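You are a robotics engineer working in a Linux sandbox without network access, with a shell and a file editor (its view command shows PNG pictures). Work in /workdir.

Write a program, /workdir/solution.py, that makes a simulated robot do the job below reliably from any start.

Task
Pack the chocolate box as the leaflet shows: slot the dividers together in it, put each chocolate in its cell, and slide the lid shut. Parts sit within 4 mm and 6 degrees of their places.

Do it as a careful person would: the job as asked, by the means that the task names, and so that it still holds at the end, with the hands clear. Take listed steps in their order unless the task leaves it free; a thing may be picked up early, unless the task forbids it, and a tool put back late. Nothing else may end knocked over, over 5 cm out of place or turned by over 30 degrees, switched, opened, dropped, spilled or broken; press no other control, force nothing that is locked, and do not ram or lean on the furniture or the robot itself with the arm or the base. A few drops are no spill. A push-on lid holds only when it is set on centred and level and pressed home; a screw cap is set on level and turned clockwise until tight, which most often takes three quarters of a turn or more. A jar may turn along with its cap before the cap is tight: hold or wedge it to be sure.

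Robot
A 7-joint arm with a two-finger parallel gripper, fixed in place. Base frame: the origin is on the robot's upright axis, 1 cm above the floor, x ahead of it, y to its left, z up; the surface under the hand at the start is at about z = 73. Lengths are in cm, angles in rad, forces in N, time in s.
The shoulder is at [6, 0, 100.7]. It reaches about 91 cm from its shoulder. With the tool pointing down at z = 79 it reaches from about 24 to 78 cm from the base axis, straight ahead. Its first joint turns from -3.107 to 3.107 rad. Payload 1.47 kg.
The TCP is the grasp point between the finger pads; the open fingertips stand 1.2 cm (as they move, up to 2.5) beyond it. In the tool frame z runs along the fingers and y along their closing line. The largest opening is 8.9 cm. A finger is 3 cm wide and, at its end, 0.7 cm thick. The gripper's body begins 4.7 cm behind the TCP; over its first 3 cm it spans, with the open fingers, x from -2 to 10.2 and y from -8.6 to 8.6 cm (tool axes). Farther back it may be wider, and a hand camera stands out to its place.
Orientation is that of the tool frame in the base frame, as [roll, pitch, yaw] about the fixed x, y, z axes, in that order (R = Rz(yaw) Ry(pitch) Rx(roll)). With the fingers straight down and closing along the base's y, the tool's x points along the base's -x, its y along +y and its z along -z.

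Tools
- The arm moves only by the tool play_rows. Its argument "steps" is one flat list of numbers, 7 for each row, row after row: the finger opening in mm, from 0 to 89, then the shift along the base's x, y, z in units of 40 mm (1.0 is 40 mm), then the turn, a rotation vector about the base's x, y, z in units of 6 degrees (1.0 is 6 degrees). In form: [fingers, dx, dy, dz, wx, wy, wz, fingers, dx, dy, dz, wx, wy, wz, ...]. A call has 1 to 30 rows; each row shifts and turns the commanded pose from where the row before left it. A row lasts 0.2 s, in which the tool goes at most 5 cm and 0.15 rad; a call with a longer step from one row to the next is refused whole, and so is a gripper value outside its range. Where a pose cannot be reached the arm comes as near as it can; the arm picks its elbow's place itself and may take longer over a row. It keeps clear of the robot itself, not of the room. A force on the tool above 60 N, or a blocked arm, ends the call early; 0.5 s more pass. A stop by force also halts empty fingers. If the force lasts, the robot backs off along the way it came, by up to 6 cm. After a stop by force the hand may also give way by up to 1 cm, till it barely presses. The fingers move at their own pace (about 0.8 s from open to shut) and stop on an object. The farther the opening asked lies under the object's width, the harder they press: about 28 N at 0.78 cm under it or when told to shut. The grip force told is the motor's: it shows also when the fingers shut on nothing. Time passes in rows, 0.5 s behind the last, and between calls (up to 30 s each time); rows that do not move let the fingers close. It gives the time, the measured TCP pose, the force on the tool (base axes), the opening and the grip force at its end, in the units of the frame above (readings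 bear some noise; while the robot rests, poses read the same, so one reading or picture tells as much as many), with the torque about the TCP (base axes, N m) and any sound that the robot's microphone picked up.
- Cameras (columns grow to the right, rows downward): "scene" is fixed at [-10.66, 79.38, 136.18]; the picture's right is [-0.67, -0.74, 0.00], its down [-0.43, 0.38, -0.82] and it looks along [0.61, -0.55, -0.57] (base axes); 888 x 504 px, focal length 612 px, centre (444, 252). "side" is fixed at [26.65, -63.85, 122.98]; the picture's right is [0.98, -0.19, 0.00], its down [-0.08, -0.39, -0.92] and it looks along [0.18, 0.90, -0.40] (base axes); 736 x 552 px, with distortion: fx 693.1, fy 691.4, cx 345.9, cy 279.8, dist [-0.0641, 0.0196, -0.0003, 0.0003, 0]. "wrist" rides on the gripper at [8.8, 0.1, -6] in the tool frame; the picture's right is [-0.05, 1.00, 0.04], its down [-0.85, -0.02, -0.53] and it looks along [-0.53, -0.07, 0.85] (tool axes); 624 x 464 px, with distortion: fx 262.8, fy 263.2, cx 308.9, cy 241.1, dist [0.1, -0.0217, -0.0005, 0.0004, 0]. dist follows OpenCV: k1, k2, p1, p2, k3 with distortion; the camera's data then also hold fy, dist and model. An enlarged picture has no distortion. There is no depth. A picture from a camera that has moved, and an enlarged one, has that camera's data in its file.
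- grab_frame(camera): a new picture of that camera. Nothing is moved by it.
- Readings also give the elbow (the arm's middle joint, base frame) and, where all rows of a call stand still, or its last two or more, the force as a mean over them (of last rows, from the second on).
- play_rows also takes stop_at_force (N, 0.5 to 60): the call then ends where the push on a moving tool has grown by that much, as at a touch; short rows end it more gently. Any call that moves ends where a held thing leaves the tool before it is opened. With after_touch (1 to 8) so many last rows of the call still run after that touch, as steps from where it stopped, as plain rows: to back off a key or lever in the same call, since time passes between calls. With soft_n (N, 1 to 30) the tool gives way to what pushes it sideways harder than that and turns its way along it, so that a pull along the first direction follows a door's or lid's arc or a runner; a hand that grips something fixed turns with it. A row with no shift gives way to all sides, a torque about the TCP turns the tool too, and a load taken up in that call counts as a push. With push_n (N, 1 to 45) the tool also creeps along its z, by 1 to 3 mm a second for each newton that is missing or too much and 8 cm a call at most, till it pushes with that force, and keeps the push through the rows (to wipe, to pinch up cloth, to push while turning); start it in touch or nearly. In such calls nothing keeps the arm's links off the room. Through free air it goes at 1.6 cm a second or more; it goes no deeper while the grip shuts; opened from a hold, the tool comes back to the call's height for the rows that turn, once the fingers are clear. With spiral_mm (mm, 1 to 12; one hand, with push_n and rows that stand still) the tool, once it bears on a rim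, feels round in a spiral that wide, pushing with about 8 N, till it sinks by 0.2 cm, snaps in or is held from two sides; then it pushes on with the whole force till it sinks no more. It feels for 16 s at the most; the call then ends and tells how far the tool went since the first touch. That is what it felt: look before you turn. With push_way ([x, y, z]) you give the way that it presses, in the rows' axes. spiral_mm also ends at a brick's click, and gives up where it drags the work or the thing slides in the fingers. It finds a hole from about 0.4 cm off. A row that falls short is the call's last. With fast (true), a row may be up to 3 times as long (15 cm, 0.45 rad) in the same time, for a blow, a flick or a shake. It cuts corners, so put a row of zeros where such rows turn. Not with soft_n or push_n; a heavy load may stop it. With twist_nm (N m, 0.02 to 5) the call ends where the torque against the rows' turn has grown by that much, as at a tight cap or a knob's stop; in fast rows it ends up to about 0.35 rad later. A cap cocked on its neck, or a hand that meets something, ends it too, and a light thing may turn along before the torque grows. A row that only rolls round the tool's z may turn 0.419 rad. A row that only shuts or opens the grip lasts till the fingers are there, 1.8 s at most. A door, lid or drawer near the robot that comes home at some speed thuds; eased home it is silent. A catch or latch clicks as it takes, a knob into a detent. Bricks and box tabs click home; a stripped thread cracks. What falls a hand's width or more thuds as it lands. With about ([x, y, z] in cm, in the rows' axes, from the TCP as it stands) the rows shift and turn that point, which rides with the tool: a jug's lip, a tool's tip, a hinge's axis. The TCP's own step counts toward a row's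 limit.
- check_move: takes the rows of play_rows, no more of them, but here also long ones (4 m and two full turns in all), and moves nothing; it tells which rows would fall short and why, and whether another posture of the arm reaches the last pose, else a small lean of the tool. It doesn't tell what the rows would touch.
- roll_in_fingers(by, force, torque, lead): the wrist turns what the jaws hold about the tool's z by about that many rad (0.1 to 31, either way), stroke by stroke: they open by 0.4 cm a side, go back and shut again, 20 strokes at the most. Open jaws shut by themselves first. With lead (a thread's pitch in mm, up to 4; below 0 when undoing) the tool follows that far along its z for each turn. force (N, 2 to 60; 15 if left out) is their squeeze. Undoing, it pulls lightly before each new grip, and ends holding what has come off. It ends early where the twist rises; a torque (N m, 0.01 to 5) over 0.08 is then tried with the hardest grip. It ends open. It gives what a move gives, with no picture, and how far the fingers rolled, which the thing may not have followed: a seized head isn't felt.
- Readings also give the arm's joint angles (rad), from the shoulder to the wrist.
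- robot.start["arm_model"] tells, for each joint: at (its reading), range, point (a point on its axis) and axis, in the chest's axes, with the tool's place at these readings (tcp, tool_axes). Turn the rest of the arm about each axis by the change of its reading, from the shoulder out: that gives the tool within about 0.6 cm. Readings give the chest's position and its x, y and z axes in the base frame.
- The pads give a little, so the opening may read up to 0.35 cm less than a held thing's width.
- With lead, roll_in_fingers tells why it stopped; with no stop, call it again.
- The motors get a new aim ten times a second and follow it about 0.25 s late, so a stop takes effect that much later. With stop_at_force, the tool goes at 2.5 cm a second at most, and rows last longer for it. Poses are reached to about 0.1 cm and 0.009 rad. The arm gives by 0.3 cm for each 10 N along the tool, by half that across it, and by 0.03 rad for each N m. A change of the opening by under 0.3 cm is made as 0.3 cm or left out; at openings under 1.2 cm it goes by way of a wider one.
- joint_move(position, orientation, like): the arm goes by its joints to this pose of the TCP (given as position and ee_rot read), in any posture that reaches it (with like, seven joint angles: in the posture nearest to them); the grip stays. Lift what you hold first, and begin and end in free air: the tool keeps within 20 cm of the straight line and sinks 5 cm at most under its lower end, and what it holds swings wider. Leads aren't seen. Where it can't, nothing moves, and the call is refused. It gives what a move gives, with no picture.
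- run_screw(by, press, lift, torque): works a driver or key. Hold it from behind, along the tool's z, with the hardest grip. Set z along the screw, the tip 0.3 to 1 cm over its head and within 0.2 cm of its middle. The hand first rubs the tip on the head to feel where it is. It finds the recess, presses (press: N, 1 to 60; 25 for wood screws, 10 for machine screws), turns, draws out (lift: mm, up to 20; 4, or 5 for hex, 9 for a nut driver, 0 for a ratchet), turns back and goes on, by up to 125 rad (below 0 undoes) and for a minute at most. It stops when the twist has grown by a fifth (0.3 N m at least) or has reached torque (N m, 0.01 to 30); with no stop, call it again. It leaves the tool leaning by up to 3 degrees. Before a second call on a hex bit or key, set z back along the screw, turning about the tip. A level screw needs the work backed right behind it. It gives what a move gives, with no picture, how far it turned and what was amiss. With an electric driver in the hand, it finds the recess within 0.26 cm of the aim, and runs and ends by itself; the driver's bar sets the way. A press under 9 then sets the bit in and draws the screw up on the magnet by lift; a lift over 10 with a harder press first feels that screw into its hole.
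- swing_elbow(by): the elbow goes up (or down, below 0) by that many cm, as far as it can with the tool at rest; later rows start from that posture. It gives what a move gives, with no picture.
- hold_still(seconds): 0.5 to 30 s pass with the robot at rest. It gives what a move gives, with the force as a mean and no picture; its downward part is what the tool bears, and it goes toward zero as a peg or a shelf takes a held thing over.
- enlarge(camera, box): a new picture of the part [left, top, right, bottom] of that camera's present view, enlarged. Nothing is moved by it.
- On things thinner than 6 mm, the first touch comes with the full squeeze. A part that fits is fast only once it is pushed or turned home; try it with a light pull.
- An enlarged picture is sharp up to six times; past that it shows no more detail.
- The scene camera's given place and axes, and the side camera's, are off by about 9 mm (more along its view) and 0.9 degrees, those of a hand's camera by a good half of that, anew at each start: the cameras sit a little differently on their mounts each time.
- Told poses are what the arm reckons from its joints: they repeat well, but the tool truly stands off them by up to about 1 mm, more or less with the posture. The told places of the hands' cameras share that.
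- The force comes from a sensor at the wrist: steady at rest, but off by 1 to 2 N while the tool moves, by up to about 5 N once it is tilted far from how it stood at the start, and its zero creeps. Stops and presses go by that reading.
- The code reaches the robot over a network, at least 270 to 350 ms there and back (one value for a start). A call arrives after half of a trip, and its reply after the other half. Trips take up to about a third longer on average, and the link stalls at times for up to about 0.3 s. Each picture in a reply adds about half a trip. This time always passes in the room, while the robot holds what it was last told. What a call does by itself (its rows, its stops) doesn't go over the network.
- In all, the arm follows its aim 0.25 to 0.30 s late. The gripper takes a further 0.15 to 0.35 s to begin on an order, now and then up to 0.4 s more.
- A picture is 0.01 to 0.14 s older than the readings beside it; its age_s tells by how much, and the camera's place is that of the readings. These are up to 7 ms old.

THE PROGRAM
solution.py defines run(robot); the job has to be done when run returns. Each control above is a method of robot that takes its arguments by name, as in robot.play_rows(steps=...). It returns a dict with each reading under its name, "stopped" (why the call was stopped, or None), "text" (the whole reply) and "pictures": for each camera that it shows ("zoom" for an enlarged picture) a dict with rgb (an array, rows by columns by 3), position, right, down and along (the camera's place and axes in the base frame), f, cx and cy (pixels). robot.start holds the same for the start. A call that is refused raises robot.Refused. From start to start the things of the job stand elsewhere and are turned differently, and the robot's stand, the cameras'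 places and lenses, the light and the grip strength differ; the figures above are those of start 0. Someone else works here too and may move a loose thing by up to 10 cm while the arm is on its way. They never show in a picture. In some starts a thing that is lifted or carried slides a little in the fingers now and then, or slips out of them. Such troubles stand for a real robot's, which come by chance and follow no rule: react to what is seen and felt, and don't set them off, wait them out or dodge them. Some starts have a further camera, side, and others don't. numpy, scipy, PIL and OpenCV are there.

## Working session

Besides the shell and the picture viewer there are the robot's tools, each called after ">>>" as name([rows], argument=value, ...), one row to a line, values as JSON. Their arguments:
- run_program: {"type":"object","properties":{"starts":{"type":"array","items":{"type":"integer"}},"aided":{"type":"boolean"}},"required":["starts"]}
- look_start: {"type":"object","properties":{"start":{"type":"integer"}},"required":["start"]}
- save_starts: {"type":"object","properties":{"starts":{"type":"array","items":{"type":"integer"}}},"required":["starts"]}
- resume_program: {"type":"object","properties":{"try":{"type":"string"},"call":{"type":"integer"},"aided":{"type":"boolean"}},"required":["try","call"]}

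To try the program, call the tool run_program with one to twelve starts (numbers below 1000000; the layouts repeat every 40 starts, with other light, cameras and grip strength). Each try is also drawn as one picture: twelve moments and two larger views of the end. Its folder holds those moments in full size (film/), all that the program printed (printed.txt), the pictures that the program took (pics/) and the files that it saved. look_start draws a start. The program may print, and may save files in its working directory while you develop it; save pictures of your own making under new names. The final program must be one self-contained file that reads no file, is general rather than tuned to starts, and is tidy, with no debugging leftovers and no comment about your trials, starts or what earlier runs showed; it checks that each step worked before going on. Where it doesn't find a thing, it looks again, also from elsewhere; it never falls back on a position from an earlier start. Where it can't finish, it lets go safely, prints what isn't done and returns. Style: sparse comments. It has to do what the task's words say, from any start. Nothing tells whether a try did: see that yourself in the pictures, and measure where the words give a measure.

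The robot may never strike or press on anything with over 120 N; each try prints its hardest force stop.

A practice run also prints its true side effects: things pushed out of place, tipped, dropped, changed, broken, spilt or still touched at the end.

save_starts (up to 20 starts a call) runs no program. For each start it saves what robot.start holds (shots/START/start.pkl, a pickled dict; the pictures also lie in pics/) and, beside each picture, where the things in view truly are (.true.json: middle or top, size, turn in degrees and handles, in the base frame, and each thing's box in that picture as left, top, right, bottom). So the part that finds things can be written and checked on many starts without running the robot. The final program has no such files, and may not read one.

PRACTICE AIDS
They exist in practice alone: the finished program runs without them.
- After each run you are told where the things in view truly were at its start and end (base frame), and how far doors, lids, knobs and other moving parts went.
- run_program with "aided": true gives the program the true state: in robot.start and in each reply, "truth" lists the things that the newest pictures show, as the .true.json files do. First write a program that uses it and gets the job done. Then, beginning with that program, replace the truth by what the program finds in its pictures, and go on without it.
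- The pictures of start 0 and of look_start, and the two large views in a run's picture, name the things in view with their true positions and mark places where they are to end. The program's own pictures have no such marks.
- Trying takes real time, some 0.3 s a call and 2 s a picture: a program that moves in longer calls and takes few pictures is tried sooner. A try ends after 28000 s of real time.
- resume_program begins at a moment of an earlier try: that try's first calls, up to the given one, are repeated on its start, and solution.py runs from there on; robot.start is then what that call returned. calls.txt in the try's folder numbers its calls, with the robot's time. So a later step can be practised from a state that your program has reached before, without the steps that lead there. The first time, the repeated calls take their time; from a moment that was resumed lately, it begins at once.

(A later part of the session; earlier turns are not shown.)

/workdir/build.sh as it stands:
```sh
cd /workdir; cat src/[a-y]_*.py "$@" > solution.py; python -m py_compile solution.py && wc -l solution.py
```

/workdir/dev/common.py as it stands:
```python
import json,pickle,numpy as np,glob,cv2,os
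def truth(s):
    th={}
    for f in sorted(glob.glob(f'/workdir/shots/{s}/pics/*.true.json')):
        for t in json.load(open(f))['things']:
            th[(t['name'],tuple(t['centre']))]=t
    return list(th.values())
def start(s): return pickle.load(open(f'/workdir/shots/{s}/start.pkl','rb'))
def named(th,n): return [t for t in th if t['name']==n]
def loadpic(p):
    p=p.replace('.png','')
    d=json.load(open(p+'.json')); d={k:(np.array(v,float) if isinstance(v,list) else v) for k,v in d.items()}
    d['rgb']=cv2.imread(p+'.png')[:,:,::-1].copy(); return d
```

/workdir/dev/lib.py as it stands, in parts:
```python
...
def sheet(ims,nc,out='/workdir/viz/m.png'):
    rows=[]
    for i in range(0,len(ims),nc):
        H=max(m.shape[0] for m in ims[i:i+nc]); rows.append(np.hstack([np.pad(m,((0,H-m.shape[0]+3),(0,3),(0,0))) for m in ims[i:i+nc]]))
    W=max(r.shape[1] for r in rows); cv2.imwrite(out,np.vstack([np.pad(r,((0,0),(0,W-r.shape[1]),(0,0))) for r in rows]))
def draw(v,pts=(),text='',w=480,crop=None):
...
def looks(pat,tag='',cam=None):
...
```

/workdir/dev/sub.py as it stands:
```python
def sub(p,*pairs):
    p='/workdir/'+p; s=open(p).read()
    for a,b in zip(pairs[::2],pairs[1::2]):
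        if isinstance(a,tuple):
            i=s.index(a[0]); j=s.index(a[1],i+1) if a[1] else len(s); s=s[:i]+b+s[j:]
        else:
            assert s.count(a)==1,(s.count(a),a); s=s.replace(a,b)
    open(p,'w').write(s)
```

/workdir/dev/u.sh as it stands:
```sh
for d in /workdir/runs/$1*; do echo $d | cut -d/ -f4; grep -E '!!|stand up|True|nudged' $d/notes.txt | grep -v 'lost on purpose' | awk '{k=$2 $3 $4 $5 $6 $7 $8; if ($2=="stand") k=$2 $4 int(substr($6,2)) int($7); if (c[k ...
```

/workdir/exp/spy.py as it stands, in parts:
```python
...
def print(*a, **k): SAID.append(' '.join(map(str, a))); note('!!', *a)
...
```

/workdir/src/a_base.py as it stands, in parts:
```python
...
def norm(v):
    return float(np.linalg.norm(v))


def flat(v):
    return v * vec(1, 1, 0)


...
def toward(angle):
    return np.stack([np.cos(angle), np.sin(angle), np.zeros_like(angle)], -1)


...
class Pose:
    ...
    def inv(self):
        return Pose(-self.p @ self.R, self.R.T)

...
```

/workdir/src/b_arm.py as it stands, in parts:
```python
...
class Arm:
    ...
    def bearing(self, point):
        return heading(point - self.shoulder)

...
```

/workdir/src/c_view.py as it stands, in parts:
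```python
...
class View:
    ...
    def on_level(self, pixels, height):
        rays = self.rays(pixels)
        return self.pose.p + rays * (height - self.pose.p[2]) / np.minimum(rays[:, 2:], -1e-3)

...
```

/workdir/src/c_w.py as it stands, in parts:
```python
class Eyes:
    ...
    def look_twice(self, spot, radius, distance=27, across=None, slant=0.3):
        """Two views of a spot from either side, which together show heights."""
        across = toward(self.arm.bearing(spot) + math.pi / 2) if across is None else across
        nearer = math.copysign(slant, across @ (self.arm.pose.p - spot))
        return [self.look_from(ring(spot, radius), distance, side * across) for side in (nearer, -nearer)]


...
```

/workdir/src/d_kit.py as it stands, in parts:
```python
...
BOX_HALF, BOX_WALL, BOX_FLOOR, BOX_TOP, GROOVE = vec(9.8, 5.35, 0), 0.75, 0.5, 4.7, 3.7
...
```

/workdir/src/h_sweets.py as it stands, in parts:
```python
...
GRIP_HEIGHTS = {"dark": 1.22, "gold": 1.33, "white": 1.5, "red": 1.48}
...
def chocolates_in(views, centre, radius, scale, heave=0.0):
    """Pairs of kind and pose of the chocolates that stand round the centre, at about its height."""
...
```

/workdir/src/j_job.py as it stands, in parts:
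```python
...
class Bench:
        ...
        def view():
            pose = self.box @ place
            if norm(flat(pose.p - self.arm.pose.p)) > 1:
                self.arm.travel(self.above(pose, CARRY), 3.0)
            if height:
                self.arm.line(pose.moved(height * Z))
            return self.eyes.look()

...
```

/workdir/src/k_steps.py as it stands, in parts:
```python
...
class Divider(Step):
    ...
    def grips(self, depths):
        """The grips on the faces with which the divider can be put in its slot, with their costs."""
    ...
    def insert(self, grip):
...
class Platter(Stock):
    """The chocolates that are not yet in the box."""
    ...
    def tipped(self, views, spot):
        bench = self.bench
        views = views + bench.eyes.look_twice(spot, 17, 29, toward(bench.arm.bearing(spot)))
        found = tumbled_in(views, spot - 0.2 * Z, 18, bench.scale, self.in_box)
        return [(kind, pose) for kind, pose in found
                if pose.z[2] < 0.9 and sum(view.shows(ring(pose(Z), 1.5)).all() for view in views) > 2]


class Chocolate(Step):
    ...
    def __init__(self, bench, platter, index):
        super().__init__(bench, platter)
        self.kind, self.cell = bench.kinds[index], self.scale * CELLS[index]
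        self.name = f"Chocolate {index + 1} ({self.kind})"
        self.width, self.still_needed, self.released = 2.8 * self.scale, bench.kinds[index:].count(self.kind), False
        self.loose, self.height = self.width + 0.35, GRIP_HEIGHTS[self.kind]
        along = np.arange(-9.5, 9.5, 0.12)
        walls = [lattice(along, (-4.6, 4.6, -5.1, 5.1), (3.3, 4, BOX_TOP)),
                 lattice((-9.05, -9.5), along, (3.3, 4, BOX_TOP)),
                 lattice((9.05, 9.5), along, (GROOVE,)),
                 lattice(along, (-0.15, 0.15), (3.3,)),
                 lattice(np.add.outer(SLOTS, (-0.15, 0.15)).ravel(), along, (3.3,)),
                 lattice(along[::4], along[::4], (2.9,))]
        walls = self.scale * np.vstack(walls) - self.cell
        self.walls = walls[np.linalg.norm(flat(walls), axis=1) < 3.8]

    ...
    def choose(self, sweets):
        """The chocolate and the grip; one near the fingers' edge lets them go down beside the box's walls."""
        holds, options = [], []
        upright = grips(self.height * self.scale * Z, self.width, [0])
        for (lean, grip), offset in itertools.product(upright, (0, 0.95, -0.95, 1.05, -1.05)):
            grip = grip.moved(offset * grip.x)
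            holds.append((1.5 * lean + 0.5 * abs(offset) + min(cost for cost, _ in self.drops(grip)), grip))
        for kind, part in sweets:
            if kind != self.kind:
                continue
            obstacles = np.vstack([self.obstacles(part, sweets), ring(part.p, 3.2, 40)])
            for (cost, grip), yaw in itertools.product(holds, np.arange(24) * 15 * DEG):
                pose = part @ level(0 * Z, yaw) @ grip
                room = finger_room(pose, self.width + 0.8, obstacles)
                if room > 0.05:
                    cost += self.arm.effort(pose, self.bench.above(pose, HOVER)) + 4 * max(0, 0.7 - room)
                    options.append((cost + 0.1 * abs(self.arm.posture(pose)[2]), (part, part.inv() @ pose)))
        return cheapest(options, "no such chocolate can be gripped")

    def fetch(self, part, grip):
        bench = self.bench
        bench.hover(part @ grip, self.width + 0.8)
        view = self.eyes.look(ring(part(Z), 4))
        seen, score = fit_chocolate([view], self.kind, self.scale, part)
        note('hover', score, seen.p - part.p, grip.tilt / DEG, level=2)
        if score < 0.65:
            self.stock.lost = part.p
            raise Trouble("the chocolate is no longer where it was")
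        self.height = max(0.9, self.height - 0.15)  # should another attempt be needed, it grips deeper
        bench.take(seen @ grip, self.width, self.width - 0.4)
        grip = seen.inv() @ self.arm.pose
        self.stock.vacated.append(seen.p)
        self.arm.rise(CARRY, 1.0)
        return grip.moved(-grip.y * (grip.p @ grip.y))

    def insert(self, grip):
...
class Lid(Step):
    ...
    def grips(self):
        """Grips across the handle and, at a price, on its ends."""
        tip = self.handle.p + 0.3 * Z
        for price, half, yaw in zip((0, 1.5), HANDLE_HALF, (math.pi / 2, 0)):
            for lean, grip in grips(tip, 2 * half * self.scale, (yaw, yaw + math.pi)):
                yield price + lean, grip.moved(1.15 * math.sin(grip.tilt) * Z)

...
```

>>> run_program(starts=[150,51,8], aided=true)

```text
start 150: the program ran to its end; ended at 1111 s after 504 calls; force stops 0; side effects: none; picture: runs/055_start150/film.png
truly, at the start (base frame, cm): chocolate box middle [38.1, 39.6, 75.8], turned 7.0 degrees; long divider middle [8.5, 55.9, 75.5], turned 37.0 degrees; short divider middle [9.2, 52.7, 75.5], turned -151.0 degrees; short divider middle [10.1, 50.5, 75.5], turned -149.0 degrees; short divider middle [12.0, 47.2, 75.5], turned -149.0 degrees; dark chocolate truffle middle [48.9, 16.1, 75.4], turned 171.0 degrees; gold foil praline middle [49.0, 21.1, 75.6], turned 39.0 degrees; white chocolate praline middle [60.6, 7.7, 75.2], turned -59.0 degrees; red foil praline middle [44.7, 16.0, 75.3], turned -88.0 degrees; white chocolate praline middle [50.6, 9.9, 75.2], turned -79.0 degrees; red foil praline middle [57.3, 12.1, 75.3], turned 121.0 degrees; dark chocolate truffle middle [53.4, 18.1, 75.4], turned -180.0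 degrees; gold foil praline middle [52.6, 4.1, 75.6], turned 169.0 degrees; sliding lid middle [64.4, 31.8, 75.7], turned 26.0 degrees; divider block middle [9.1, 52.1, 74.2], turned -59.0 degrees; chocolate box leaflet middle [52.3, 63.5, 87.1], turned -46.0 degrees
truly, at the end (base frame, cm): chocolate box middle [37.8, 39.8, 75.8], turned -23.0 degrees; long divider middle [8.5, 55.9, 75.5], turned 37.0 degrees; short divider middle [9.2, 52.7, 75.5], turned -151.0 degrees; short divider middle [10.1, 50.5, 75.5], turned -149.0 degrees; short divider middle [12.0, 47.2, 75.5], turned -149.0 degrees; dark chocolate truffle middle [32.6, 44.7, 75.3], turned -173.0 degrees; gold foil praline middle [36.7, 42.8, 75.4], turned 73.0 degrees; white chocolate praline middle [30.6, 40.4, 75.0], turned -83.0 degrees; red foil praline middle [45.2, 39.2, 75.1], turned -91.0 degrees; white chocolate praline middle [40.9, 41.1, 75.0], turned 169.0 degrees; red foil praline middle [34.8, 38.7, 75.1], turned 18.0 degrees; dark chocolate truffle middle [38.9, 36.5, 75.3], turned 30.0 degrees; gold foil praline middle [43.2, 35.0, 75.4], turned 141.0 degrees; sliding lid middle [64.4, 31.8, 75.7], turned 26.0 degrees; divider block middle [9.1, 52.1, 74.2], turned -59.0 degrees; chocolate box leaflet middle [52.3, 63.5, 87.1], turned -46.0 degrees
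10 troubles; done

start 51: the program ran to its end; ended at 2621 s after 1079 calls; force stops 0; side effects: none; picture: runs/055_start51/film.png
truly, at the start (base frame, cm): chocolate box middle [51.6, 42.6, 75.8], turned 84.0 degrees; long divider middle [31.5, 61.6, 75.5], turned 17.0 degrees; short divider middle [35.7, 59.5, 75.5], turned -166.0 degrees; short divider middle [34.1, 56.7, 75.5], turned -160.0 degrees; short divider middle [34.3, 54.5, 75.5], turned -154.0 degrees; dark chocolate truffle middle [62.7, 4.0, 75.4], turned -128.0 degrees; gold foil praline middle [68.9, 8.6, 75.5], turned 134.0 degrees; white chocolate praline middle [57.4, 15.5, 75.1], turned -69.0 degrees; red foil praline middle [54.0, 17.9, 75.2], turned 32.0 degrees; white chocolate praline middle [58.7, 9.7, 75.1], turned 34.0 degrees; red foil praline middle [60.0, 19.2, 75.2], turned -155.0 degrees; dark chocolate truffle middle [56.8, 23.7, 75.4], turned -129.0 degrees; gold foil praline middle [63.5, 14.1, 75.5], turned -86.0 degrees; sliding lid middle [77.1, 19.2, 75.8], turned 137.0 degrees
truly, at the end (base frame, cm): chocolate box middle [51.5, 42.5, 75.8], turned 144.0 degrees; long divider middle [31.5, 61.6, 75.5], turned 17.0 degrees; short divider middle [35.7, 59.5, 75.5], turned -166.0 degrees; short divider middle [34.1, 56.7, 75.5], turned -160.0 degrees; short divider middle [34.3, 54.5, 75.5], turned -154.0 degrees; dark chocolate truffle middle [51.0, 45.9, 75.4], turned -43.0 degrees; gold foil praline middle [52.0, 39.2, 75.4], turned 95.0 degrees; white chocolate praline middle [57.4, 15.5, 75.1], turned -69.0 degrees; red foil praline middle [44.9, 44.6, 75.1], turned -62.0 degrees; white chocolate praline middle [48.5, 42.2,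 75.0], turned -12.0 degrees; red foil praline middle [62.4, 14.5, 75.2], turned -93.0 degrees; dark chocolate truffle middle [55.2, 36.8, 75.3], turned -54.0 degrees; gold foil praline middle [47.1, 48.3, 75.4], turned -50.0 degrees; sliding lid middle [77.1, 19.2, 75.8], turned 137.0 degrees; chocolate box leaflet middle [83.4, 47.1, 87.1], turned -63.0 degrees; chocolate platter middle [60.5, 14.5, 73.8], turned -58.0 degrees
16 troubles; done

start 8: the program ran to its end; ended at 3060 s after 1264 calls; force stops 0; side effects: none; picture: runs/055_start8/film.png
truly, at the start (base frame, cm): chocolate box middle [24.9, 54.3, 76.7], turned 21.0 degrees; long divider middle [-2.5, 70.1, 76.3], turned 47.0 degrees; short divider middle [-1.5, 68.2, 76.3], turned -136.0 degrees; short divider middle [0.1, 66.4, 76.3], turned -136.0 degrees; short divider middle [4.3, 61.2, 76.3], turned -133.0 degrees; dark chocolate truffle middle [37.3, 29.9, 76.2], turned 104.0 degrees; gold foil praline middle [49.4, 23.8, 76.4], turned -28.0 degrees; white chocolate praline middle [41.5, 26.5, 76.0], turned 149.0 degrees; red foil praline middle [54.4, 19.2, 76.1], turned -111.0 degrees; white chocolate praline middle [56.6, 22.8, 76.0], turned -174.0 degrees; red foil praline middle [46.5, 30.8, 76.1], turned 107.0 degrees; dark chocolate truffle middle [42.2, 36.8, 76.2], turned 8.0 degrees; gold foil praline middle [53.4, 26.9, 76.4], turned 84.0 degrees; sliding lid middle [59.6, 47.0, 76.5], turned -75.0 degrees; divider block middle [-0.2, 66.9, 75.1], turned -46.0 degrees
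truly, at the end (base frame, cm): chocolate box middle [24.7, 54.4, 76.7], turned -20.0 degrees; long divider middle [-2.5, 70.1, 76.3], turned 47.0 degrees; short divider middle [-1.5, 68.2, 76.3], turned -136.0 degrees; short divider middle [0.1, 66.4, 76.3], turned -136.0 degrees; short divider middle [4.3, 61.2, 76.3], turned -133.0 degrees; dark chocolate truffle middle [18.9, 58.9, 76.1], turned 131.0 degrees; gold foil praline middle [23.5, 57.4, 76.3], turned 11.0 degrees; white chocolate praline middle [27.7, 55.8, 75.9], turned 98.0 degrees; red foil praline middle [31.8, 54.4, 76.0], turned 169.0 degrees; white chocolate praline middle [56.6, 22.8, 76.0], turned -174.0 degrees; red foil praline middle [46.3, 31.0, 76.1], turned 107.0 degrees; dark chocolate truffle middle [24.5, 51.7, 76.2], turned 10.0 degrees; gold foil praline middle [30.2, 50.0, 76.3], turned 142.0 degrees; sliding lid middle [59.6, 47.0, 76.5], turned -75.0 degrees; chocolate box leaflet middle [32.8, 76.9, 87.9], turned -31.0 degrees; chocolate platter middle [47.7, 27.4, 74.7], turned -38.0 degrees
14 troubles; done
```

```bash
cd /workdir && bash dev/u.sh 055
```

```text
055_start150
#80 Chocolate 1 (red) 1.00 True [0.07 0.03 0.000]
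#122 Chocolate 2 (white) 1.00 True [-0.07 0.05 0.000]
#165 Chocolate 3 (gold) 1.00 True [0.04 0.011 0.000]
#192 stand up dark 81.13 [49.57 28.14 74.86] 22.00 50.00 [48.73 24.44 76.79] 9.47
#232 Chocolate 4 (dark) 1.00 True [0.09 0.05 0.000]
#258 stand up gold 128.08 [56.09 9.26 75.35] 22.00 50.00 [56.85 13.23 77.38] 62.83
#277 stand up gold 93.08 [57.09 10.95 75.45] 22.00 50.00 [48.73 24.44 76.79] 21.23
#315 Chocolate 5 (gold) 1.00 True [-0.06 0.15 0.000]
#342 stand up dark 82.78 [48.51 33.31 74.88] 50.00 22.00 [48.57 25.59 76.92] 31.23
#378 Chocolate 6 (dark) 1.00 True [0.03 -0.28 0.000]
#409 stand up red 82.00 [51.67 13.50 75.48] 22.00 50.00 [57.20 13.29 77.38] 10.32
#448 Chocolate 7 (red) 1.00 True [-0.04 0.12 0.000]
#460 !! real slip
#475 !! Chocolate 8 (white): the chocolate is no longer where it was.
#504 Chocolate 8 (white) 1.00 True [0.04 0.06 0.000]
#504 !! done
055_start51
#89 Chocolate 1 (red) 1.00 True [0.016 -0.013 0.000]
#115 stand up white 90.62 [57.62 30.74 74.98] 22.00 50.00 [58.76 8.61 77.50] 18.79
#153 Chocolate 2 (white) 0.75 True [-0.011 -0.27 0.000]
#197 Chocolate 3 (gold) 1.00 True [-0.11 0.13 0.000]
#223 stand up dark 80.60 [62.34 32.72 75.08] 12.00 50.00 [68.37 9.86 77.50] 18.76
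#263 Chocolate 4 (dark) 1.00 True [0.28 0.13 0.000]
#304 Chocolate 5 (gold) 1.00 True [0.39 0.29 0.000]
#346 Chocolate 6 (dark) 0.89 True [0.21 0.014 0.000]
#466 !! Chocolate 7 (red): no red chocolate is to be seen.
#542 !! Chocolate 7 (red): no red chocolate is to be seen.
#1079 !! FAILED it did not work after several attempts
#1079 !! done
055_start8
#82 Chocolate 1 (red) 1.00 True [-0.03 0.08 0.000]
#122 Chocolate 2 (white) 1.00 True [0.06 0.013 0.000]
#165 Chocolate 3 (gold) 1.00 True [-0.02 0.10 0.000]
#193 stand up dark 96.77 [34.40 47.65 75.73] 50.00 22.00 [52.74 18.36 78.55] 24.91
#232 Chocolate 4 (dark) 1.00 True [-0.33 -0.04 0.000]
#272 Chocolate 5 (gold) 1.00 True [0.018 -0.007 0.000]
#425 !! unwind [3.08 -0.19 -0.83 1.76 -0.19 1.13 0.13]
#449 !! Chocolate 6 (dark): no dark chocolate is to be seen.
#561 !! unwind [3.06 -0.19 -0.82 1.76 -0.18 1.13 0.12]
#591 !! Chocolate 6 (dark): no dark chocolate is to be seen.
#685 !! unwind [2.67 -0.15 -0.51 1.77 -0.10 1.11 0.06]
#808 !! unwind [3.01 -0.18 -0.79 1.76 -0.18 1.13 0.12]
#961 !! unwind [3.06 -0.18 -0.82 1.76 -0.19 1.13 0.12]
#1093 !! unwind [2.97 -0.18 -0.76 1.77 -0.17 1.12 0.12]
#1229 !! unwind [2.92 -0.17 -0.71 1.77 -0.15 1.12 0.10]
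#1255 !! FAILED it did not work after several attempts
#1255 !! done
```

```bash
cd /workdir && for r in 51 8 150; do grep -E 'hover|took| drop |True' runs/055_start$r/notes.txt | grep -B3 True | grep -v '^--' | cut -d' ' -f2- | paste - - - - | sed 's/Chocolate//; s/None//' | cut -c1-210; done
```

```text
hover 0.96 [0.03 -0.04 0.000] 0.000	took 2.49 2.70 5.40 [-0.03 0.03 -0.007]	drop [-0.03 0.015 0.05]  5.60 -0.10 1.54 -0.99	 1 (red) 1.00 True [0.016 -0.013 0.000]
hover 1.00 [-0.05 -0.05 0.000] 0.000	took 2.49 2.70 6.70 [0.015 0.03 -0.07]	drop [-0.010 0.08 -0.009]  6.50 0.10 1.62 -0.015	 2 (white) 0.75 True [-0.011 -0.27 0.000]
hover 0.96 [0.03 0.019 0.000] 0.000	took 2.49 2.70 6.40 [0.000 -0.009 0.007]	drop [0.018 -0.04 -0.09]  7.00 -0.30 1.70 -0.001	 3 (gold) 1.00 True [-0.11 0.13 0.000]
hover 1.00 [-0.09 0.020 0.000] 0.000	took 2.55 2.70 8.90 [-0.03 -0.003 0.06]	drop [-0.013 0.02 0.012]  9.30 0.000 2.34 -0.92	 4 (dark) 1.00 True [0.28 0.13 0.000]
hover 0.96 [0.02 0.02 0.000] 0.000	took 2.53 2.70 7.70 [0.07 -0.02 0.03]	drop [-0.04 0.03 0.020]  7.60 0.10 2.02 0.87	 5 (gold) 1.00 True [0.39 0.29 0.000]
hover 0.96 [0.11 0.05 0.000] 0.000	took 2.40 2.70 2.60 [0.07 0.014 0.013]	drop [0.04 0.019 0.013]  2.20 0.50 1.82 -0.05	 6 (dark) 0.89 True [0.21 0.014 0.000]
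hover 1.00 [-0.03 -0.004 0.000] 0.000	took 2.52 2.69 6.20 [0.02 -0.06 -0.07]	drop [-0.03 0.10 0.08]  5.70 -0.20 1.62 0.93	 1 (red) 1.00 True [-0.03 0.08 0.000]
hover 1.00 [0.07 0.03 0.000] 0.000	took 2.57 2.69 5.10 [-0.09 0.13 0.003]	drop [0.05 0.04 0.008]  5.00 0.000 1.54 -0.05	 2 (white) 1.00 True [0.06 0.013 0.000]
hover 1.00 [-0.02 -0.005 0.000] 0.000	took 2.59 2.69 6.30 [0.02 0.04 0.007]	drop [0.02 0.019 -0.012]  5.90 0.30 1.70 -0.04	 3 (gold) 1.00 True [-0.02 0.10 0.000]
hover 1.00 [0.004 -0.009 0.000] 0.000	took 2.59 2.69 7.60 [-0.005 0.13 -0.05]	drop [-0.008 -0.03 -0.03]  7.30 0.20 3.18 0.87	 4 (dark) 1.00 True [-0.33 -0.04 0.000]
hover 1.00 [-0.018 -0.04 0.000] 0.000	took 2.59 2.69 5.50 [0.02 0.011 0.03]	drop [0.016 0.012 -0.04]  5.90 0.10 1.66 -0.96	 5 (gold) 1.00 True [0.018 -0.007 0.000]
hover 1.00 [-0.018 0.007 0.000] 0.000	took 2.69 2.77 6.10 [0.05 -0.04 0.06]	drop [-0.05 0.06 -0.06]  6.70 0.000 1.54 0.92	 1 (red) 1.00 True [0.07 0.03 0.000]
hover 1.00 [0.07 -0.019 0.000] 0.000	took 2.69 2.77 6.40 [-0.09 -0.003 -0.03]	drop [0.009 -0.08 0.019]  6.60 -0.20 1.62 0.019	 2 (white) 1.00 True [-0.07 0.05 0.000]
hover 1.00 [0.013 0.03 0.000] 0.000	took 2.69 2.77 6.00 [0.08 0.013 0.10]	drop [0.06 -0.06 0.002]  5.40 0.20 1.66 -0.05	 3 (gold) 1.00 True [0.04 0.011 0.000]
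hover 1.00 [-0.05 0.011 0.000] 0.000	took 2.69 2.77 6.80 [-0.08 0.019 -0.03]	drop [0.06 -0.03 0.03]  6.80 0.30 1.90 1.04	 4 (dark) 1.00 True [0.09 0.05 0.000]
hover 1.00 [-0.07 -0.03 0.000] 0.000	took 2.69 2.77 7.00 [-0.04 -0.03 0.04]	drop [0.06 0.03 0.03]  7.50 0.50 1.70 -0.92	 5 (gold) 1.00 True [-0.06 0.15 0.000]
hover 0.89 [0.27 0.09 0.000] 0.000	took 2.55 2.77 3.30 [-0.04 0.08 0.06]	drop [0.02 0.02 0.05]  2.50 0.50 1.78 -0.03	 6 (dark) 1.00 True [0.03 -0.28 0.000]
hover 1.00 [-0.02 0.020 0.000] 0.000	took 2.73 2.77 8.30 [0.03 0.05 0.08]	drop [0.007 0.08 -0.007]  8.30 0.10 1.50 -0.018	 7 (red) 1.00 True [-0.04 0.12 0.000]
hover 1.00 [0.013 -0.03 0.000] 0.000	took 2.73 2.77 6.80 [-0.05 0.09 -0.02]	drop [0.007 -0.03 -0.04]  7.20 -0.20 1.58 -0.92	 8 (white) 1.00 True [0.04 0.06 0.000]
```

```bash
cd /workdir/dev; cat > t_x.py <<'E'
from lib import *
from multiprocessing import Pool
H=dict(dark=1.3,gold=1.47,white=1.1,red=1.17)
def f(run):
    Ls=[l for l in looks(run,'look_twice+Platter.find') if not any('tipped' in t for t in l.tags) and l.call<470]; out=[]
    for a,b in zip(Ls[::2],Ls[1::2]):
        s=a.scale; T=[t for t in b.truth if ('praline' in t['name'] or 'truffle' in t['name'])]
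        c=a.view.on_level([a.view.centre],a.table+.6*s)[0]
        for k,p in chocolates_in([a.view,b.view],c,18,s,.8):
            if not T or (abs(a.box.inv()(p.p))<BOX_HALF)[:2].all(): continue
            t=min(T,key=lambda t:norm(flat(t['centre']-p.p)))
            out.append((k,t['name'][:len(k)]==k and t['tilt']<10,(t['centre'][2]-H[k]*s-a.table)>.3,p.p[2]-a.table-.6*s,t['name'][:4],t['tilt']))
    return out
with Pool(3) as P: R=sum(P.map(f,['055_start150','055_start51','055_start8']),[])
for k in H:
    for up in (0,1):
        z=[r[3] for r in R if r[0]==k and r[1] and r[2]==up]
        if z: print(k,up,len(z),np.percentile(z,[0,5,50,95,100]))
print([(r[0],r[4],r[5],round(r[3],2)) for r in R if not r[1]])
print([(t['name'][:4],t['centre'],t['tilt']) for l in looks('055_start51') if l.call in range(340,400) for t in l.truth if t['tilt']>20 and 'e' in t['name']][-3:])
E
nproc; OMP_NUM_THREADS=1 OPENBLAS_NUM_THREADS=1 python t_x.py; cat /workdir/runs/04[0-7]*/notes.txt | grep -A2 ' drop ' | grep -E 'drop|Choc' | paste - - | awk '{print $9, $13}' | python -c "
import sys,numpy as np
R=[l.split() for l in sys.stdin]; R=np.array([[float(a),float(b)] for a,b in (r for r in R if len(r)==2) if a.replace('.','').isdigit() and b.isdigit()])
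for c in range(1,9): print(c,(R[:,1]==c).sum(),np.percentile(R[R[:,1]==c,0],[0,50,90,100]))"
```

```text
2
dark 0 1 [-0.729 -0.729 -0.729 -0.729 -0.729]
dark 1 62 [-0.101 -0.095 -0.023  0.135  0.169]
gold 0 1 [-0.739 -0.739 -0.739 -0.739 -0.739]
gold 1 47 [-0.137 -0.124 -0.021  0.133  0.149]
white 0 2 [-0.586 -0.581 -0.53  -0.478 -0.473]
white 1 64 [-0.149 -0.121  0.069  0.189  0.219]
red 1 63 [-0.333 -0.094 -0.013  0.113  0.205]
[('dark', 'dark', 79, -0.41), ('dark', 'gold', 129, 0.39), ('gold', 'gold', 96, 0.08), ('dark', 'dark', 79, -0.14), ('dark', 'dark', 16, -0.27), ('dark', 'dark', 79, -0.12), ('dark', 'dark', 79, -0.11), ('dark', 'red ', 180, 0.22), ('dark', 'red ', 180, 0.23), ('dark', 'red ', 180, 0.19), ('dark', 'red ', 180, 0.25), ('dark', 'red ', 180, 0.17), ('dark', 'red ', 180, 0.16), ('dark', 'red ', 180, 0.2), ('dark', 'red ', 180, 0.16), ('dark', 'dark', 98, -0.21), ('dark', 'dark', 144, 0.02)]
[('red ', [62.4, 14.5, 75.2], 180), ('dark', [51.0, 45.9, 75.4], 79), ('red ', [62.4, 14.5, 75.2], 180)]
1 12 [1.34  1.46  1.736 1.78 ]
2 12 [1.3   1.38  1.416 1.42 ]
3 12 [1.46 1.54 1.58 1.66]
4 12 [1.54 1.62 2.82 2.94]
5 12 [1.5   1.54  1.616 1.82 ]
6 12 [1.5  1.62 1.78 1.94]
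7 12 [1.26 1.38 1.46 1.46]
8 12 [1.3  1.36 1.42 2.58]
```

```bash
cd /workdir/dev; cat > t_fall.py <<'E'
import glob,re,sys,numpy as np
R=[]
for f in sorted(sum([glob.glob('/workdir/runs/%s*/notes.txt'%p) for p in sys.argv[1:]],[])):
    d=h=None
    for l in open(f):
        w=l.replace('[',' ').replace(']',' ').split()
        if len(w)<3: continue
        if w[1]=='recalibration': s=float(w[3])/19.6
        if w[1]=='hover': h=w[-1]
        if w[1]=='drop': d=w[-2:]
        if w[1]=='Chocolate' and w[5]=='True' and d: R.append((float(d[0]),np.hypot(float(w[6]),float(w[7])),f.split('/')[3],w[2],w[3],d[1],h,round(s,3))); d=None
A=np.array([r[:2] for r in R])
for a,b in ((0,1.45),(1.45,1.6),(1.6,1.8),(1.8,2.2),(2.2,5)):
    m=(A[:,0]>=a)&(A[:,0]<b); print(a,b,m.sum(),np.percentile(A[m,1],[50,90,100]).round(2) if m.any() else '')
for r in R:
    if r[0]>2.2 or r[1]>.27: print(r[0],round(r[1],2),*r[2:])
E
python t_fall.py 03 04; ls /workdir/runs | cut -d_ -f1 | uniq -c | tail -26 | tr '\n' ' '
```

```text
0 1.45 108 [0.09 0.19 0.31]
1.45 1.6 115 [0.08 0.16 0.26]
1.6 1.8 36 [0.07 0.19 0.27]
1.8 2.2 5 [0.09 0.28 0.33]
2.2 5 5 [0.14 0.18 0.19]
1.42 0.31 032_start15 1 (red) 1.09 0.000 0.967
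2.62 0.16 038_start47 8 (white) 0.99 0.000 0.93
2.94 0.12 042_start3 4 (dark) 0.93 0.000 0.94
2.58 0.19 042_start3 8 (white) 0.90 0.000 0.94
1.7 0.27 042_start64 1 (red) -0.88 0.000 0.931
2.94 0.14 042_start64 4 (dark) 0.86 0.000 0.931
3.1 0.11 049_start157 4 (dark) -0.94 0.000 0.926
1.9 0.33 049_start157 5 (gold) -0.98 0.000 0.926
      7 030       4 031       9 032      10 033       2 034       2 035       4 036       5 037      12 038       1 039       5 040       6 041      12 042       1 043       1 044       1 045       1 046       1 047      12 048       4 049       7 050       3 051       3 052       1 053       1 054       3 055 
```

```bash
cd /workdir && python - <<'E'
import sys; sys.path.insert(0,'dev')
from sub import sub
sub('src/k_steps.py',
'self.loose, self.height = self.width + 0.35, GRIP_HEIGHTS[self.kind]','self.loose, self.fetches = self.width + 0.35, 0',
'''        upright = grips(self.height * self.scale * Z, self.width, [0])
''','''        height = max(0.9, GRIP_HEIGHTS[self.kind] - 0.15 * (self.fetches // 2))
        upright = grips(height * self.scale * Z, self.width, [0])
''',
'        self.height = max(0.9, self.height - 0.15)  # should another attempt be needed, it grips deeper\n','        self.fetches += 1\n',
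'bench.eyes.look_twice(spot, 17, 29, toward(bench.arm.bearing(spot)))','bench.eyes.look_twice(spot, 17, 29, toward(bench.arm.bearing(spot) + 0.6), 0.7)')
E
cat exp/tip.py; bash build.sh exp/tip2.py exp/spy.py
```

```text
def run(robot):
    """Tips chocolates on purpose and takes pictures of them."""
    bench = Bench(robot); arm = bench.arm
    bench.survey(); bench.read_leaflet(); bench.measure_box()
    platter = Platter(bench); rng = np.random.default_rng(int(bench.box.p[0] * 100))
    sweets = platter.find('red'); middle = platter.spot
    for n, (kind, part) in enumerate(sweets):
        try:
            c = Chocolate(bench, platter, bench.kinds.index(kind))
            others = np.vstack([ring(p(Z), 1.5) for _, p in sweets if p is not part])
            options = []
            for yaw in np.arange(24) * 15 * DEG:
                a, b = (Pose(part.p + 1.6 * Z - R[:, 2] * fingertip(c.width), R) for R in (pointing_down(yaw) @ turn(Y * l * DEG) for l in (-20, 55)))
                b = b.moved(rng.uniform(1.2, 5) * Z)
                options.append((arm.effort(a, b, bench.above(a, HOVER), bench.above(b, HOVER)) - min(1, finger_room(a, c.width + 0.8, others)), (a, b)))
            a, b = cheapest(options, 'no')
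            bench.hover(a, c.width + 0.8); bench.take(a, c.width, c.width - 0.4)
            arm.rise(HOVER, 1.0); arm.line(bench.above(b, HOVER)); arm.line(b, 1.0); bench.let_go(c.width + 1)
        except Trouble as t:
            print(kind, t); bench.let_go(4)
        arm.rise(CARRY)
    arm.asked = WIDE
    for across in (X, Y): bench.eyes.look_twice(middle, 17, 29, across)
    bench.survey()
    print('done')
2436 solution.py
```

>>> run_program(starts=[51,13], aided=true)

```text
start 51: the program ran to its end; ended at 1282 s after 539 calls; force stops 0; side effects: cb red1 broken; picture: runs/056_start51/film.png
truly, at the start (base frame, cm): chocolate box middle [51.6, 42.6, 75.8], turned 84.0 degrees; long divider middle [31.5, 61.6, 75.5], turned 17.0 degrees; short divider middle [35.7, 59.5, 75.5], turned -166.0 degrees; short divider middle [34.1, 56.7, 75.5], turned -160.0 degrees; short divider middle [34.3, 54.5, 75.5], turned -154.0 degrees; dark chocolate truffle middle [62.7, 4.0, 75.4], turned -128.0 degrees; gold foil praline middle [68.9, 8.6, 75.5], turned 134.0 degrees; white chocolate praline middle [57.4, 15.5, 75.1], turned -69.0 degrees; red foil praline middle [54.0, 17.9, 75.2], turned 32.0 degrees; white chocolate praline middle [58.7, 9.7, 75.1], turned 34.0 degrees; red foil praline middle [60.0, 19.2, 75.2], turned -155.0 degrees; dark chocolate truffle middle [56.8, 23.7, 75.4], turned -129.0 degrees; gold foil praline middle [63.5, 14.1, 75.5], turned -86.0 degrees; sliding lid middle [77.1, 19.2, 75.8], turned 137.0 degrees
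truly, at the end (base frame, cm): chocolate box middle [51.4, 42.7, 75.8], turned 144.0 degrees; long divider middle [31.5, 61.6, 75.5], turned 17.0 degrees; short divider middle [35.7, 59.5, 75.5], turned -166.0 degrees; short divider middle [34.1, 56.7, 75.5], turned -160.0 degrees; short divider middle [34.3, 54.5, 75.5], turned -154.0 degrees; dark chocolate truffle middle [51.4, 46.4, 75.3], turned 155.0 degrees; gold foil praline middle [51.8, 39.6, 75.4], turned 86.0 degrees; white chocolate praline middle [48.2, 42.1, 75.0], turned -159.0 degrees; red foil praline middle [44.7, 44.8, 75.1], turned -62.0 degrees; white chocolate praline middle [58.0, 32.8, 74.6], turned 118.0 degrees; red foil praline middle [59.7, 17.7, 75.2], turned -165.0 degrees; dark chocolate truffle middle [55.3, 36.9, 75.3], turned -56.0 degrees; gold foil praline middle [47.4, 48.6, 75.4], turned 175.0 degrees; sliding lid middle [77.1, 19.2, 75.8], turned 137.0 degrees; chocolate box leaflet middle [83.4, 47.1, 87.1], turned -63.0 degrees; chocolate platter middle [60.5, 14.5, 73.8], turned -58.0 degrees
17 troubles; done

start 13: the program ran to its end; ended at 1145 s after 503 calls; force stops 0; side effects: none; picture: runs/056_start13/film.png
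truly, at the start (base frame, cm): chocolate box middle [39.0, 36.2, 76.8], turned -149.0 degrees; long divider middle [10.4, 65.2, 76.4], turned 79.0 degrees; short divider middle [16.9, 60.0, 76.4], turned -102.0 degrees; short divider middle [19.5, 62.1, 76.4], turned -95.0 degrees; short divider middle [24.2, 60.0, 76.4], turned -94.0 degrees; dark chocolate truffle middle [68.8, 19.4, 76.3], turned -6.0 degrees; gold foil praline middle [62.0, 20.3, 76.5], turned 13.0 degrees; white chocolate praline middle [50.7, 20.8, 76.1], turned -145.0 degrees; red foil praline middle [56.4, 29.5, 76.2], turned 153.0 degrees; white chocolate praline middle [65.9, 26.6, 76.1], turned -103.0 degrees; red foil praline middle [58.1, 22.8, 76.2], turned -152.0 degrees; dark chocolate truffle middle [49.8, 28.1, 76.3], turned -54.0 degrees; gold foil praline middle [62.1, 29.1, 76.5], turned -99.0 degrees; sliding lid middle [44.8, 11.3, 76.6], turned 149.0 degrees; lid rest middle [43.4, 11.6, 75.1], turned -42.0 degrees; chocolate platter middle [60.0, 25.0, 74.8], turned -5.0 degrees
truly, at the end (base frame, cm): chocolate box middle [39.1, 38.1, 76.8], turned -169.0 degrees; long divider middle [10.4, 65.2, 76.4], turned 79.0 degrees; short divider middle [16.9, 60.0, 76.4], turned -102.0 degrees; short divider middle [19.5, 62.1, 76.4], turned -95.0 degrees; short divider middle [24.2, 60.0, 76.4], turned -94.0 degrees; dark chocolate truffle middle [46.2, 37.1, 76.2], turned 64.0 degrees; gold foil praline middle [31.9, 39.2, 76.4], turned 145.0 degrees; white chocolate praline middle [51.0, 34.2, 75.5], turned -54.0 degrees; red foil praline middle [32.9, 34.6, 76.1], turned -88.0 degrees; white chocolate praline middle [37.4, 35.5, 76.0], turned -5.0 degrees; red foil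 praline middle [40.9, 40.9, 76.1], turned -13.0 degrees; dark chocolate truffle middle [36.5, 40.1, 76.2], turned -44.0 degrees; gold foil praline middle [41.8, 36.2, 76.4], turned 78.0 degrees; sliding lid middle [44.8, 11.3, 76.6], turned 149.0 degrees; chocolate box leaflet middle [48.7, 63.9, 87.5], turned -50.0 degrees; chocolate platter middle [60.0, 25.0, 74.8], turned -5.0 degrees
18 troubles; done
```

```bash
cd /workdir && bash dev/u.sh 056 | grep -v unwind
```

```text
056_start13
#82 Chocolate 1 (red) 1.00 True [-0.06 0.03 0.000]
#125 Chocolate 2 (white) 1.00 True [-0.04 -0.06 0.000]
#164 Chocolate 3 (gold) 1.00 True [-0.07 0.07 0.000]
#209 Chocolate 4 (dark) 1.00 True [-0.008 -0.010 0.000]
#233 stand up gold 82.33 [61.03 21.87 76.50] 12.00 50.00 [62.54 27.89 78.35] 60.02
#253 !! Chocolate 5 (gold): the chocolate is no longer where it was.
#264 stand up gold 86.63 [62.03 29.33 76.37] 12.00 50.00 [68.26 20.45 78.35] 24.75
#299 Chocolate 5 (gold) 1.00 True [0.07 -0.009 0.000]
#342 Chocolate 6 (dark) 1.00 True [-0.05 -0.11 0.000]
#382 Chocolate 7 (red) 1.00 True [-0.05 -0.011 0.000]
#388 !! Chocolate 8 (white): the chocolate is no longer where it was.
#402 !! Chocolate 8 (white): the chocolate is no longer where it was.
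#503 !! FAILED it did not work after several attempts
#503 !! done
056_start51
#85 Chocolate 1 (red) 1.00 True [-0.013 -0.002 0.000]
#126 Chocolate 2 (white) 1.00 True [-0.09 0.07 0.000]
#174 Chocolate 3 (gold) 1.00 True [0.05 -0.05 0.000]
#216 Chocolate 4 (dark) 1.00 True [0.07 0.03 0.000]
#262 Chocolate 5 (gold) 1.00 True [0.02 -0.04 0.000]
#271 !! Chocolate 6 (dark): the part slipped out of the fingers.
#304 stand up dark 67.42 [64.82 35.97 74.97] 0.000 50.00 [68.82 7.42 77.51] 17.58
#339 Chocolate 6 (dark) 1.00 True [-0.07 -0.70 0.000]
#373 !! Chocolate 7 (red): the part slipped out of the fingers.
#391 !! Chocolate 7 (red): the fingers did not get hold of the part.
#417 !! Chocolate 7 (red): the fingers did not get hold of the part.
#441 !! Chocolate 7 (red): the chocolate is no longer where it was.
#539 !! FAILED it did not work after several attempts
#539 !! done
```

```bash
cd /workdir; r(){ awk -v a=$2 -v b=$3 '{n=substr($1,2)+0; if (n>=a && n<=b) print}' runs/$1/notes.txt | grep -v -E ' box [01]| at \[' | cut -c1-150; }; r 056_start13 383 432; r 056_start51 262 455
```

```text
#386 sweets 1
#388 hover 0.51 [0.05 0.04 0.000] 0.000
#388 !! Chocolate 8 (white): the chocolate is no longer where it was.
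#391 Chocolate 8 (white) 0.06 False [0.75 -0.70 0.000]
#395 sweets 1
#399 tumbled []
#402 hover 0.48 [0.81 -0.47 0.000] 0.000
#402 !! Chocolate 8 (white): the chocolate is no longer where it was.
#405 Chocolate 8 (white) 0.04 False [-0.65 0.58 0.000]
#409 sweets 1
#413 tumbled []
#416 hover 0.53 [0.07 -0.04 0.000] 0.000
#416 !! Chocolate 8 (white): the chocolate is no longer where it was.
#419 Chocolate 8 (white) 0.12 False [-0.79 -0.72 0.000]
#423 sweets 1
#427 tumbled []
#430 hover 0.48 [0.03 0.04 0.000] 0.000
#430 !! Chocolate 8 (white): the chocolate is no longer where it was.
#262 Chocolate 5 (gold) 1.00 True [0.02 -0.04 0.000]
#266 sweets 3
#268 hover 0.96 [0.06 0.06 0.000] 0.000
#271 !! Chocolate 6 (dark): the part slipped out of the fingers.
#275 Chocolate 6 (dark) 0.06 False [0.84 -0.31 0.000]
#279 sweets 2
#283 tumbled [[dark 2.00 0.88] [dark 100.00 0.10] [gold 78.00 0.04] [dark 75.00 0.04]]
#285 hover 1.00 [0.016 -0.006 0.000] 0.000
#287 took 2.55 2.70 8.80 [0.012 -0.02 -0.05]
#292 !! Chocolate 6 (dark): lost on purpose.
#296 Chocolate 6 (dark) 0.08 False [0.84 -0.41 0.000]
#300 sweets 3
#304 tumbled [[dark 67.00 0.59] [dark 80.00 0.08] [gold 133.00 0.04] [dark 72.00 0.03]]
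#304 stand up dark 67.42 [64.82 35.97 74.97] 0.000 50.00 [68.82 7.42 77.51] 17.58
#308 took 2.64 2.70 7.70 [-0.03 0.10 -0.013]
#315 Chocolate 6 (dark) 0.06 False [0.69 -0.45 0.000]
#319 sweets 2
#323 tumbled [[dark 2.00 0.92] [red 2.00 0.88] [dark 92.00 0.19] [dark 75.00 0.10] [white 98.00 0.08] [white 77.00 0.08] [white 90.00 0.06] [dark 2.00
#325 hover 0.68 [-0.44 -0.15 0.000] 0.000
#328 took 2.60 2.70 9.80 [-0.04 -0.001 -0.05]
#335 drop [0.014 0.05 -0.015] None 10.00 0.20 1.86 0.04
#339 Chocolate 6 (dark) 1.00 True [-0.07 -0.70 0.000]
#343 sweets 1
#345 hover 1.00 [0.014 -0.03 0.000] 0.000
#349 took 2.49 2.70 6.00 [-0.003 -0.06 0.04]
#355 !! Chocolate 7 (red): lost on purpose.
#359 Chocolate 7 (red) 0.06 False [0.35 -0.67 0.000]
#363 sweets 1
#367 tumbled [[red 2.00 0.92] [dark 79.00 0.09] [dark 93.00 0.08]]
#369 hover 1.00 [0.04 -0.03 0.000] 0.000
#372 took 2.40 2.70 10.10 [0.04 -0.010 -0.003]
#373 !! Chocolate 7 (red): the part slipped out of the fingers.
#377 Chocolate 7 (red) 0.07 False [0.47 -0.65 0.000]
#381 sweets 2
#385 tumbled [[white 2.00 0.74] [red 2.00 0.54] [dark 77.00 0.12]]
#387 hover 0.68 [-0.30 -0.04 0.000] 0.000
#391 took 2.29 2.70 0.20 [0.003 -0.03 0.009]
#391 !! Chocolate 7 (red): the fingers did not get hold of the part.
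#395 Chocolate 7 (red) 0.07 False [0.25 -0.65 0.000]
#399 sweets 1
#403 tumbled [[red 2.00 0.45] [gold 126.00 0.05] [dark 76.00 0.04] [dark 78.00 0.03]]
#407 sweets 2
#411 tumbled [[white 2.00 0.68] [red 2.00 0.49]]
#414 hover 0.68 [-0.19 -0.19 0.000] 0.000
#417 took 2.31 2.70 0.10 [0.017 -0.03 -0.06]
#417 !! Chocolate 7 (red): the fingers did not get hold of the part.
#421 Chocolate 7 (red) 0.06 False [0.12 -0.67 0.000]
#425 sweets 1
#430 tumbled [[red 2.00 0.45] [gold 85.00 0.07] [dark 82.00 0.04]]
#434 sweets 2
#438 tumbled [[white 2.00 0.65] [red 2.00 0.52]]
#441 hover 0.64 [-0.02 0.16 0.000] 0.000
#441 !! Chocolate 7 (red): the chocolate is no longer where it was.
#444 Chocolate 7 (red) 0.05 False [0.48 -0.69 0.000]
#448 sweets 2
#452 tumbled [[white 2.00 0.83] [red 2.00 0.43] [dark 2.00 0.08]]
#454 hover 0.75 [-0.26 -0.24 0.000] 0.000
```

```bash
cd /workdir/dev; cat > t_x.py <<'E'
from lib import *
Ls=[l for l in looks('056_start13') if l.call in (388,)]+[l for l in looks('056_start51') if l.call in (319,325,339,369,387)]
for l in Ls: print(l.call,[(t['name'][:5],t['centre'],t['tilt'],t['size']) for t in l.truth if ('praline' in t['name'] or 'truffle' in t['name']) and not (abs(l.box.inv()(t['centre']))<BOX_HALF)[:2].all()], l.table)
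sheet([draw(l.view,text=l.call,w=460) for l in Ls],3)
C=pickle.load(open('/workdir/runs/056_start51/calls.pkl','rb'))
for i in list(range(267,272))+list(range(368,375)): c=C[i]; print(i+1,c['name'],c.get('position'),c.get('force'),c.get('opening'),c.get('finger_force'),c['args'].get('steps',[0])[0],c.get('time'),(c['stopped'] or '')[:80])
E
python t_x.py
```

```text
388 [('white', [51.0, 34.2, 75.5], 0, [2.9, 2.8, 2.1])] 74.46991276477077
319 [('dark ', [68.8, 8.4, 75.4], 169, [2.8, 2.7, 2.5]), ('white', [58.0, 32.8, 74.6], 0, [2.8, 2.7, 2.0]), ('red f', [60.7, 14.4, 75.2], 0, [2.8, 2.7, 2.2])] 73.64461870362827
325 [('dark ', [68.8, 8.4, 75.4], 169, [2.8, 2.7, 2.5]), ('white', [58.0, 32.8, 74.6], 0, [2.8, 2.7, 2.0]), ('red f', [60.7, 14.4, 75.2], 0, [2.8, 2.7, 2.2])] 73.64461870362827
339 [('white', [58.0, 32.8, 74.6], 0, [2.8, 2.7, 2.0]), ('red f', [60.7, 14.4, 75.2], 0, [2.8, 2.7, 2.2])] 73.64461870362827
369 [('white', [58.0, 32.8, 74.6], 0, [2.8, 2.7, 2.0]), ('red f', [59.7, 18.1, 75.2], 0, [2.8, 2.7, 2.2])] 73.64461870362827
387 [('white', [58.0, 32.8, 74.6], 0, [2.8, 2.7, 2.0]), ('red f', [59.6, 18.0, 75.2], 0, [2.8, 2.7, 2.2])] 73.64461870362827
268 enlarge None None None None 0 None 
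269 play_rows [60.35, 29.34, 82.42] [0.6, -0.9, 0.2] 3.48 0.1 34.96108581755884 618.4 
270 play_rows [60.34, 29.33, 77.4] [0.6, -0.7, 0.6] 3.48 0.0 34.96108581755884 621.5 
271 play_rows [60.36, 29.39, 77.54] [0.4, -0.9, 2.6] 2.35 4.1 22.96108581755884 623.3 stopped in row 1: the held thing left the tool; the commanded pose is now the me
272 play_rows [60.34, 29.37, 77.55] [0.7, -0.5, 0.3] 3.52 0.1 34.96108581755884 624.9 
369 enlarge None None None None 0 None 
370 play_rows [59.57, 18.17, 82.54] [1.0, -1.4, 0.0] 3.52 0.1 34.96108581755884 873.4 
371 play_rows [59.55, 18.1, 78.08] [0.6, -1.4, 0.6] 3.52 0.1 34.96108581755884 876.1 
372 play_rows [59.58, 18.12, 78.13] [0.7, -1.4, 0.7] 2.4 10.1 22.96108581755884 877.7 
373 play_rows [59.56, 18.14, 80.54] [0.3, -1.4, 0.2] 2.24 0.1 22.96108581755884 879.0 stopped in row 3: the held thing left the tool; the commanded pose is now the me
374 play_rows [59.58, 18.11, 80.57] [0.3, -1.4, 0.1] 3.43 0.1 34.96108581755884 880.6 
375 play_rows [59.59, 18.16, 84.14] [0.6, -1.6, 0.6] 3.43 0.1 34.96108581755884 882.2 
```

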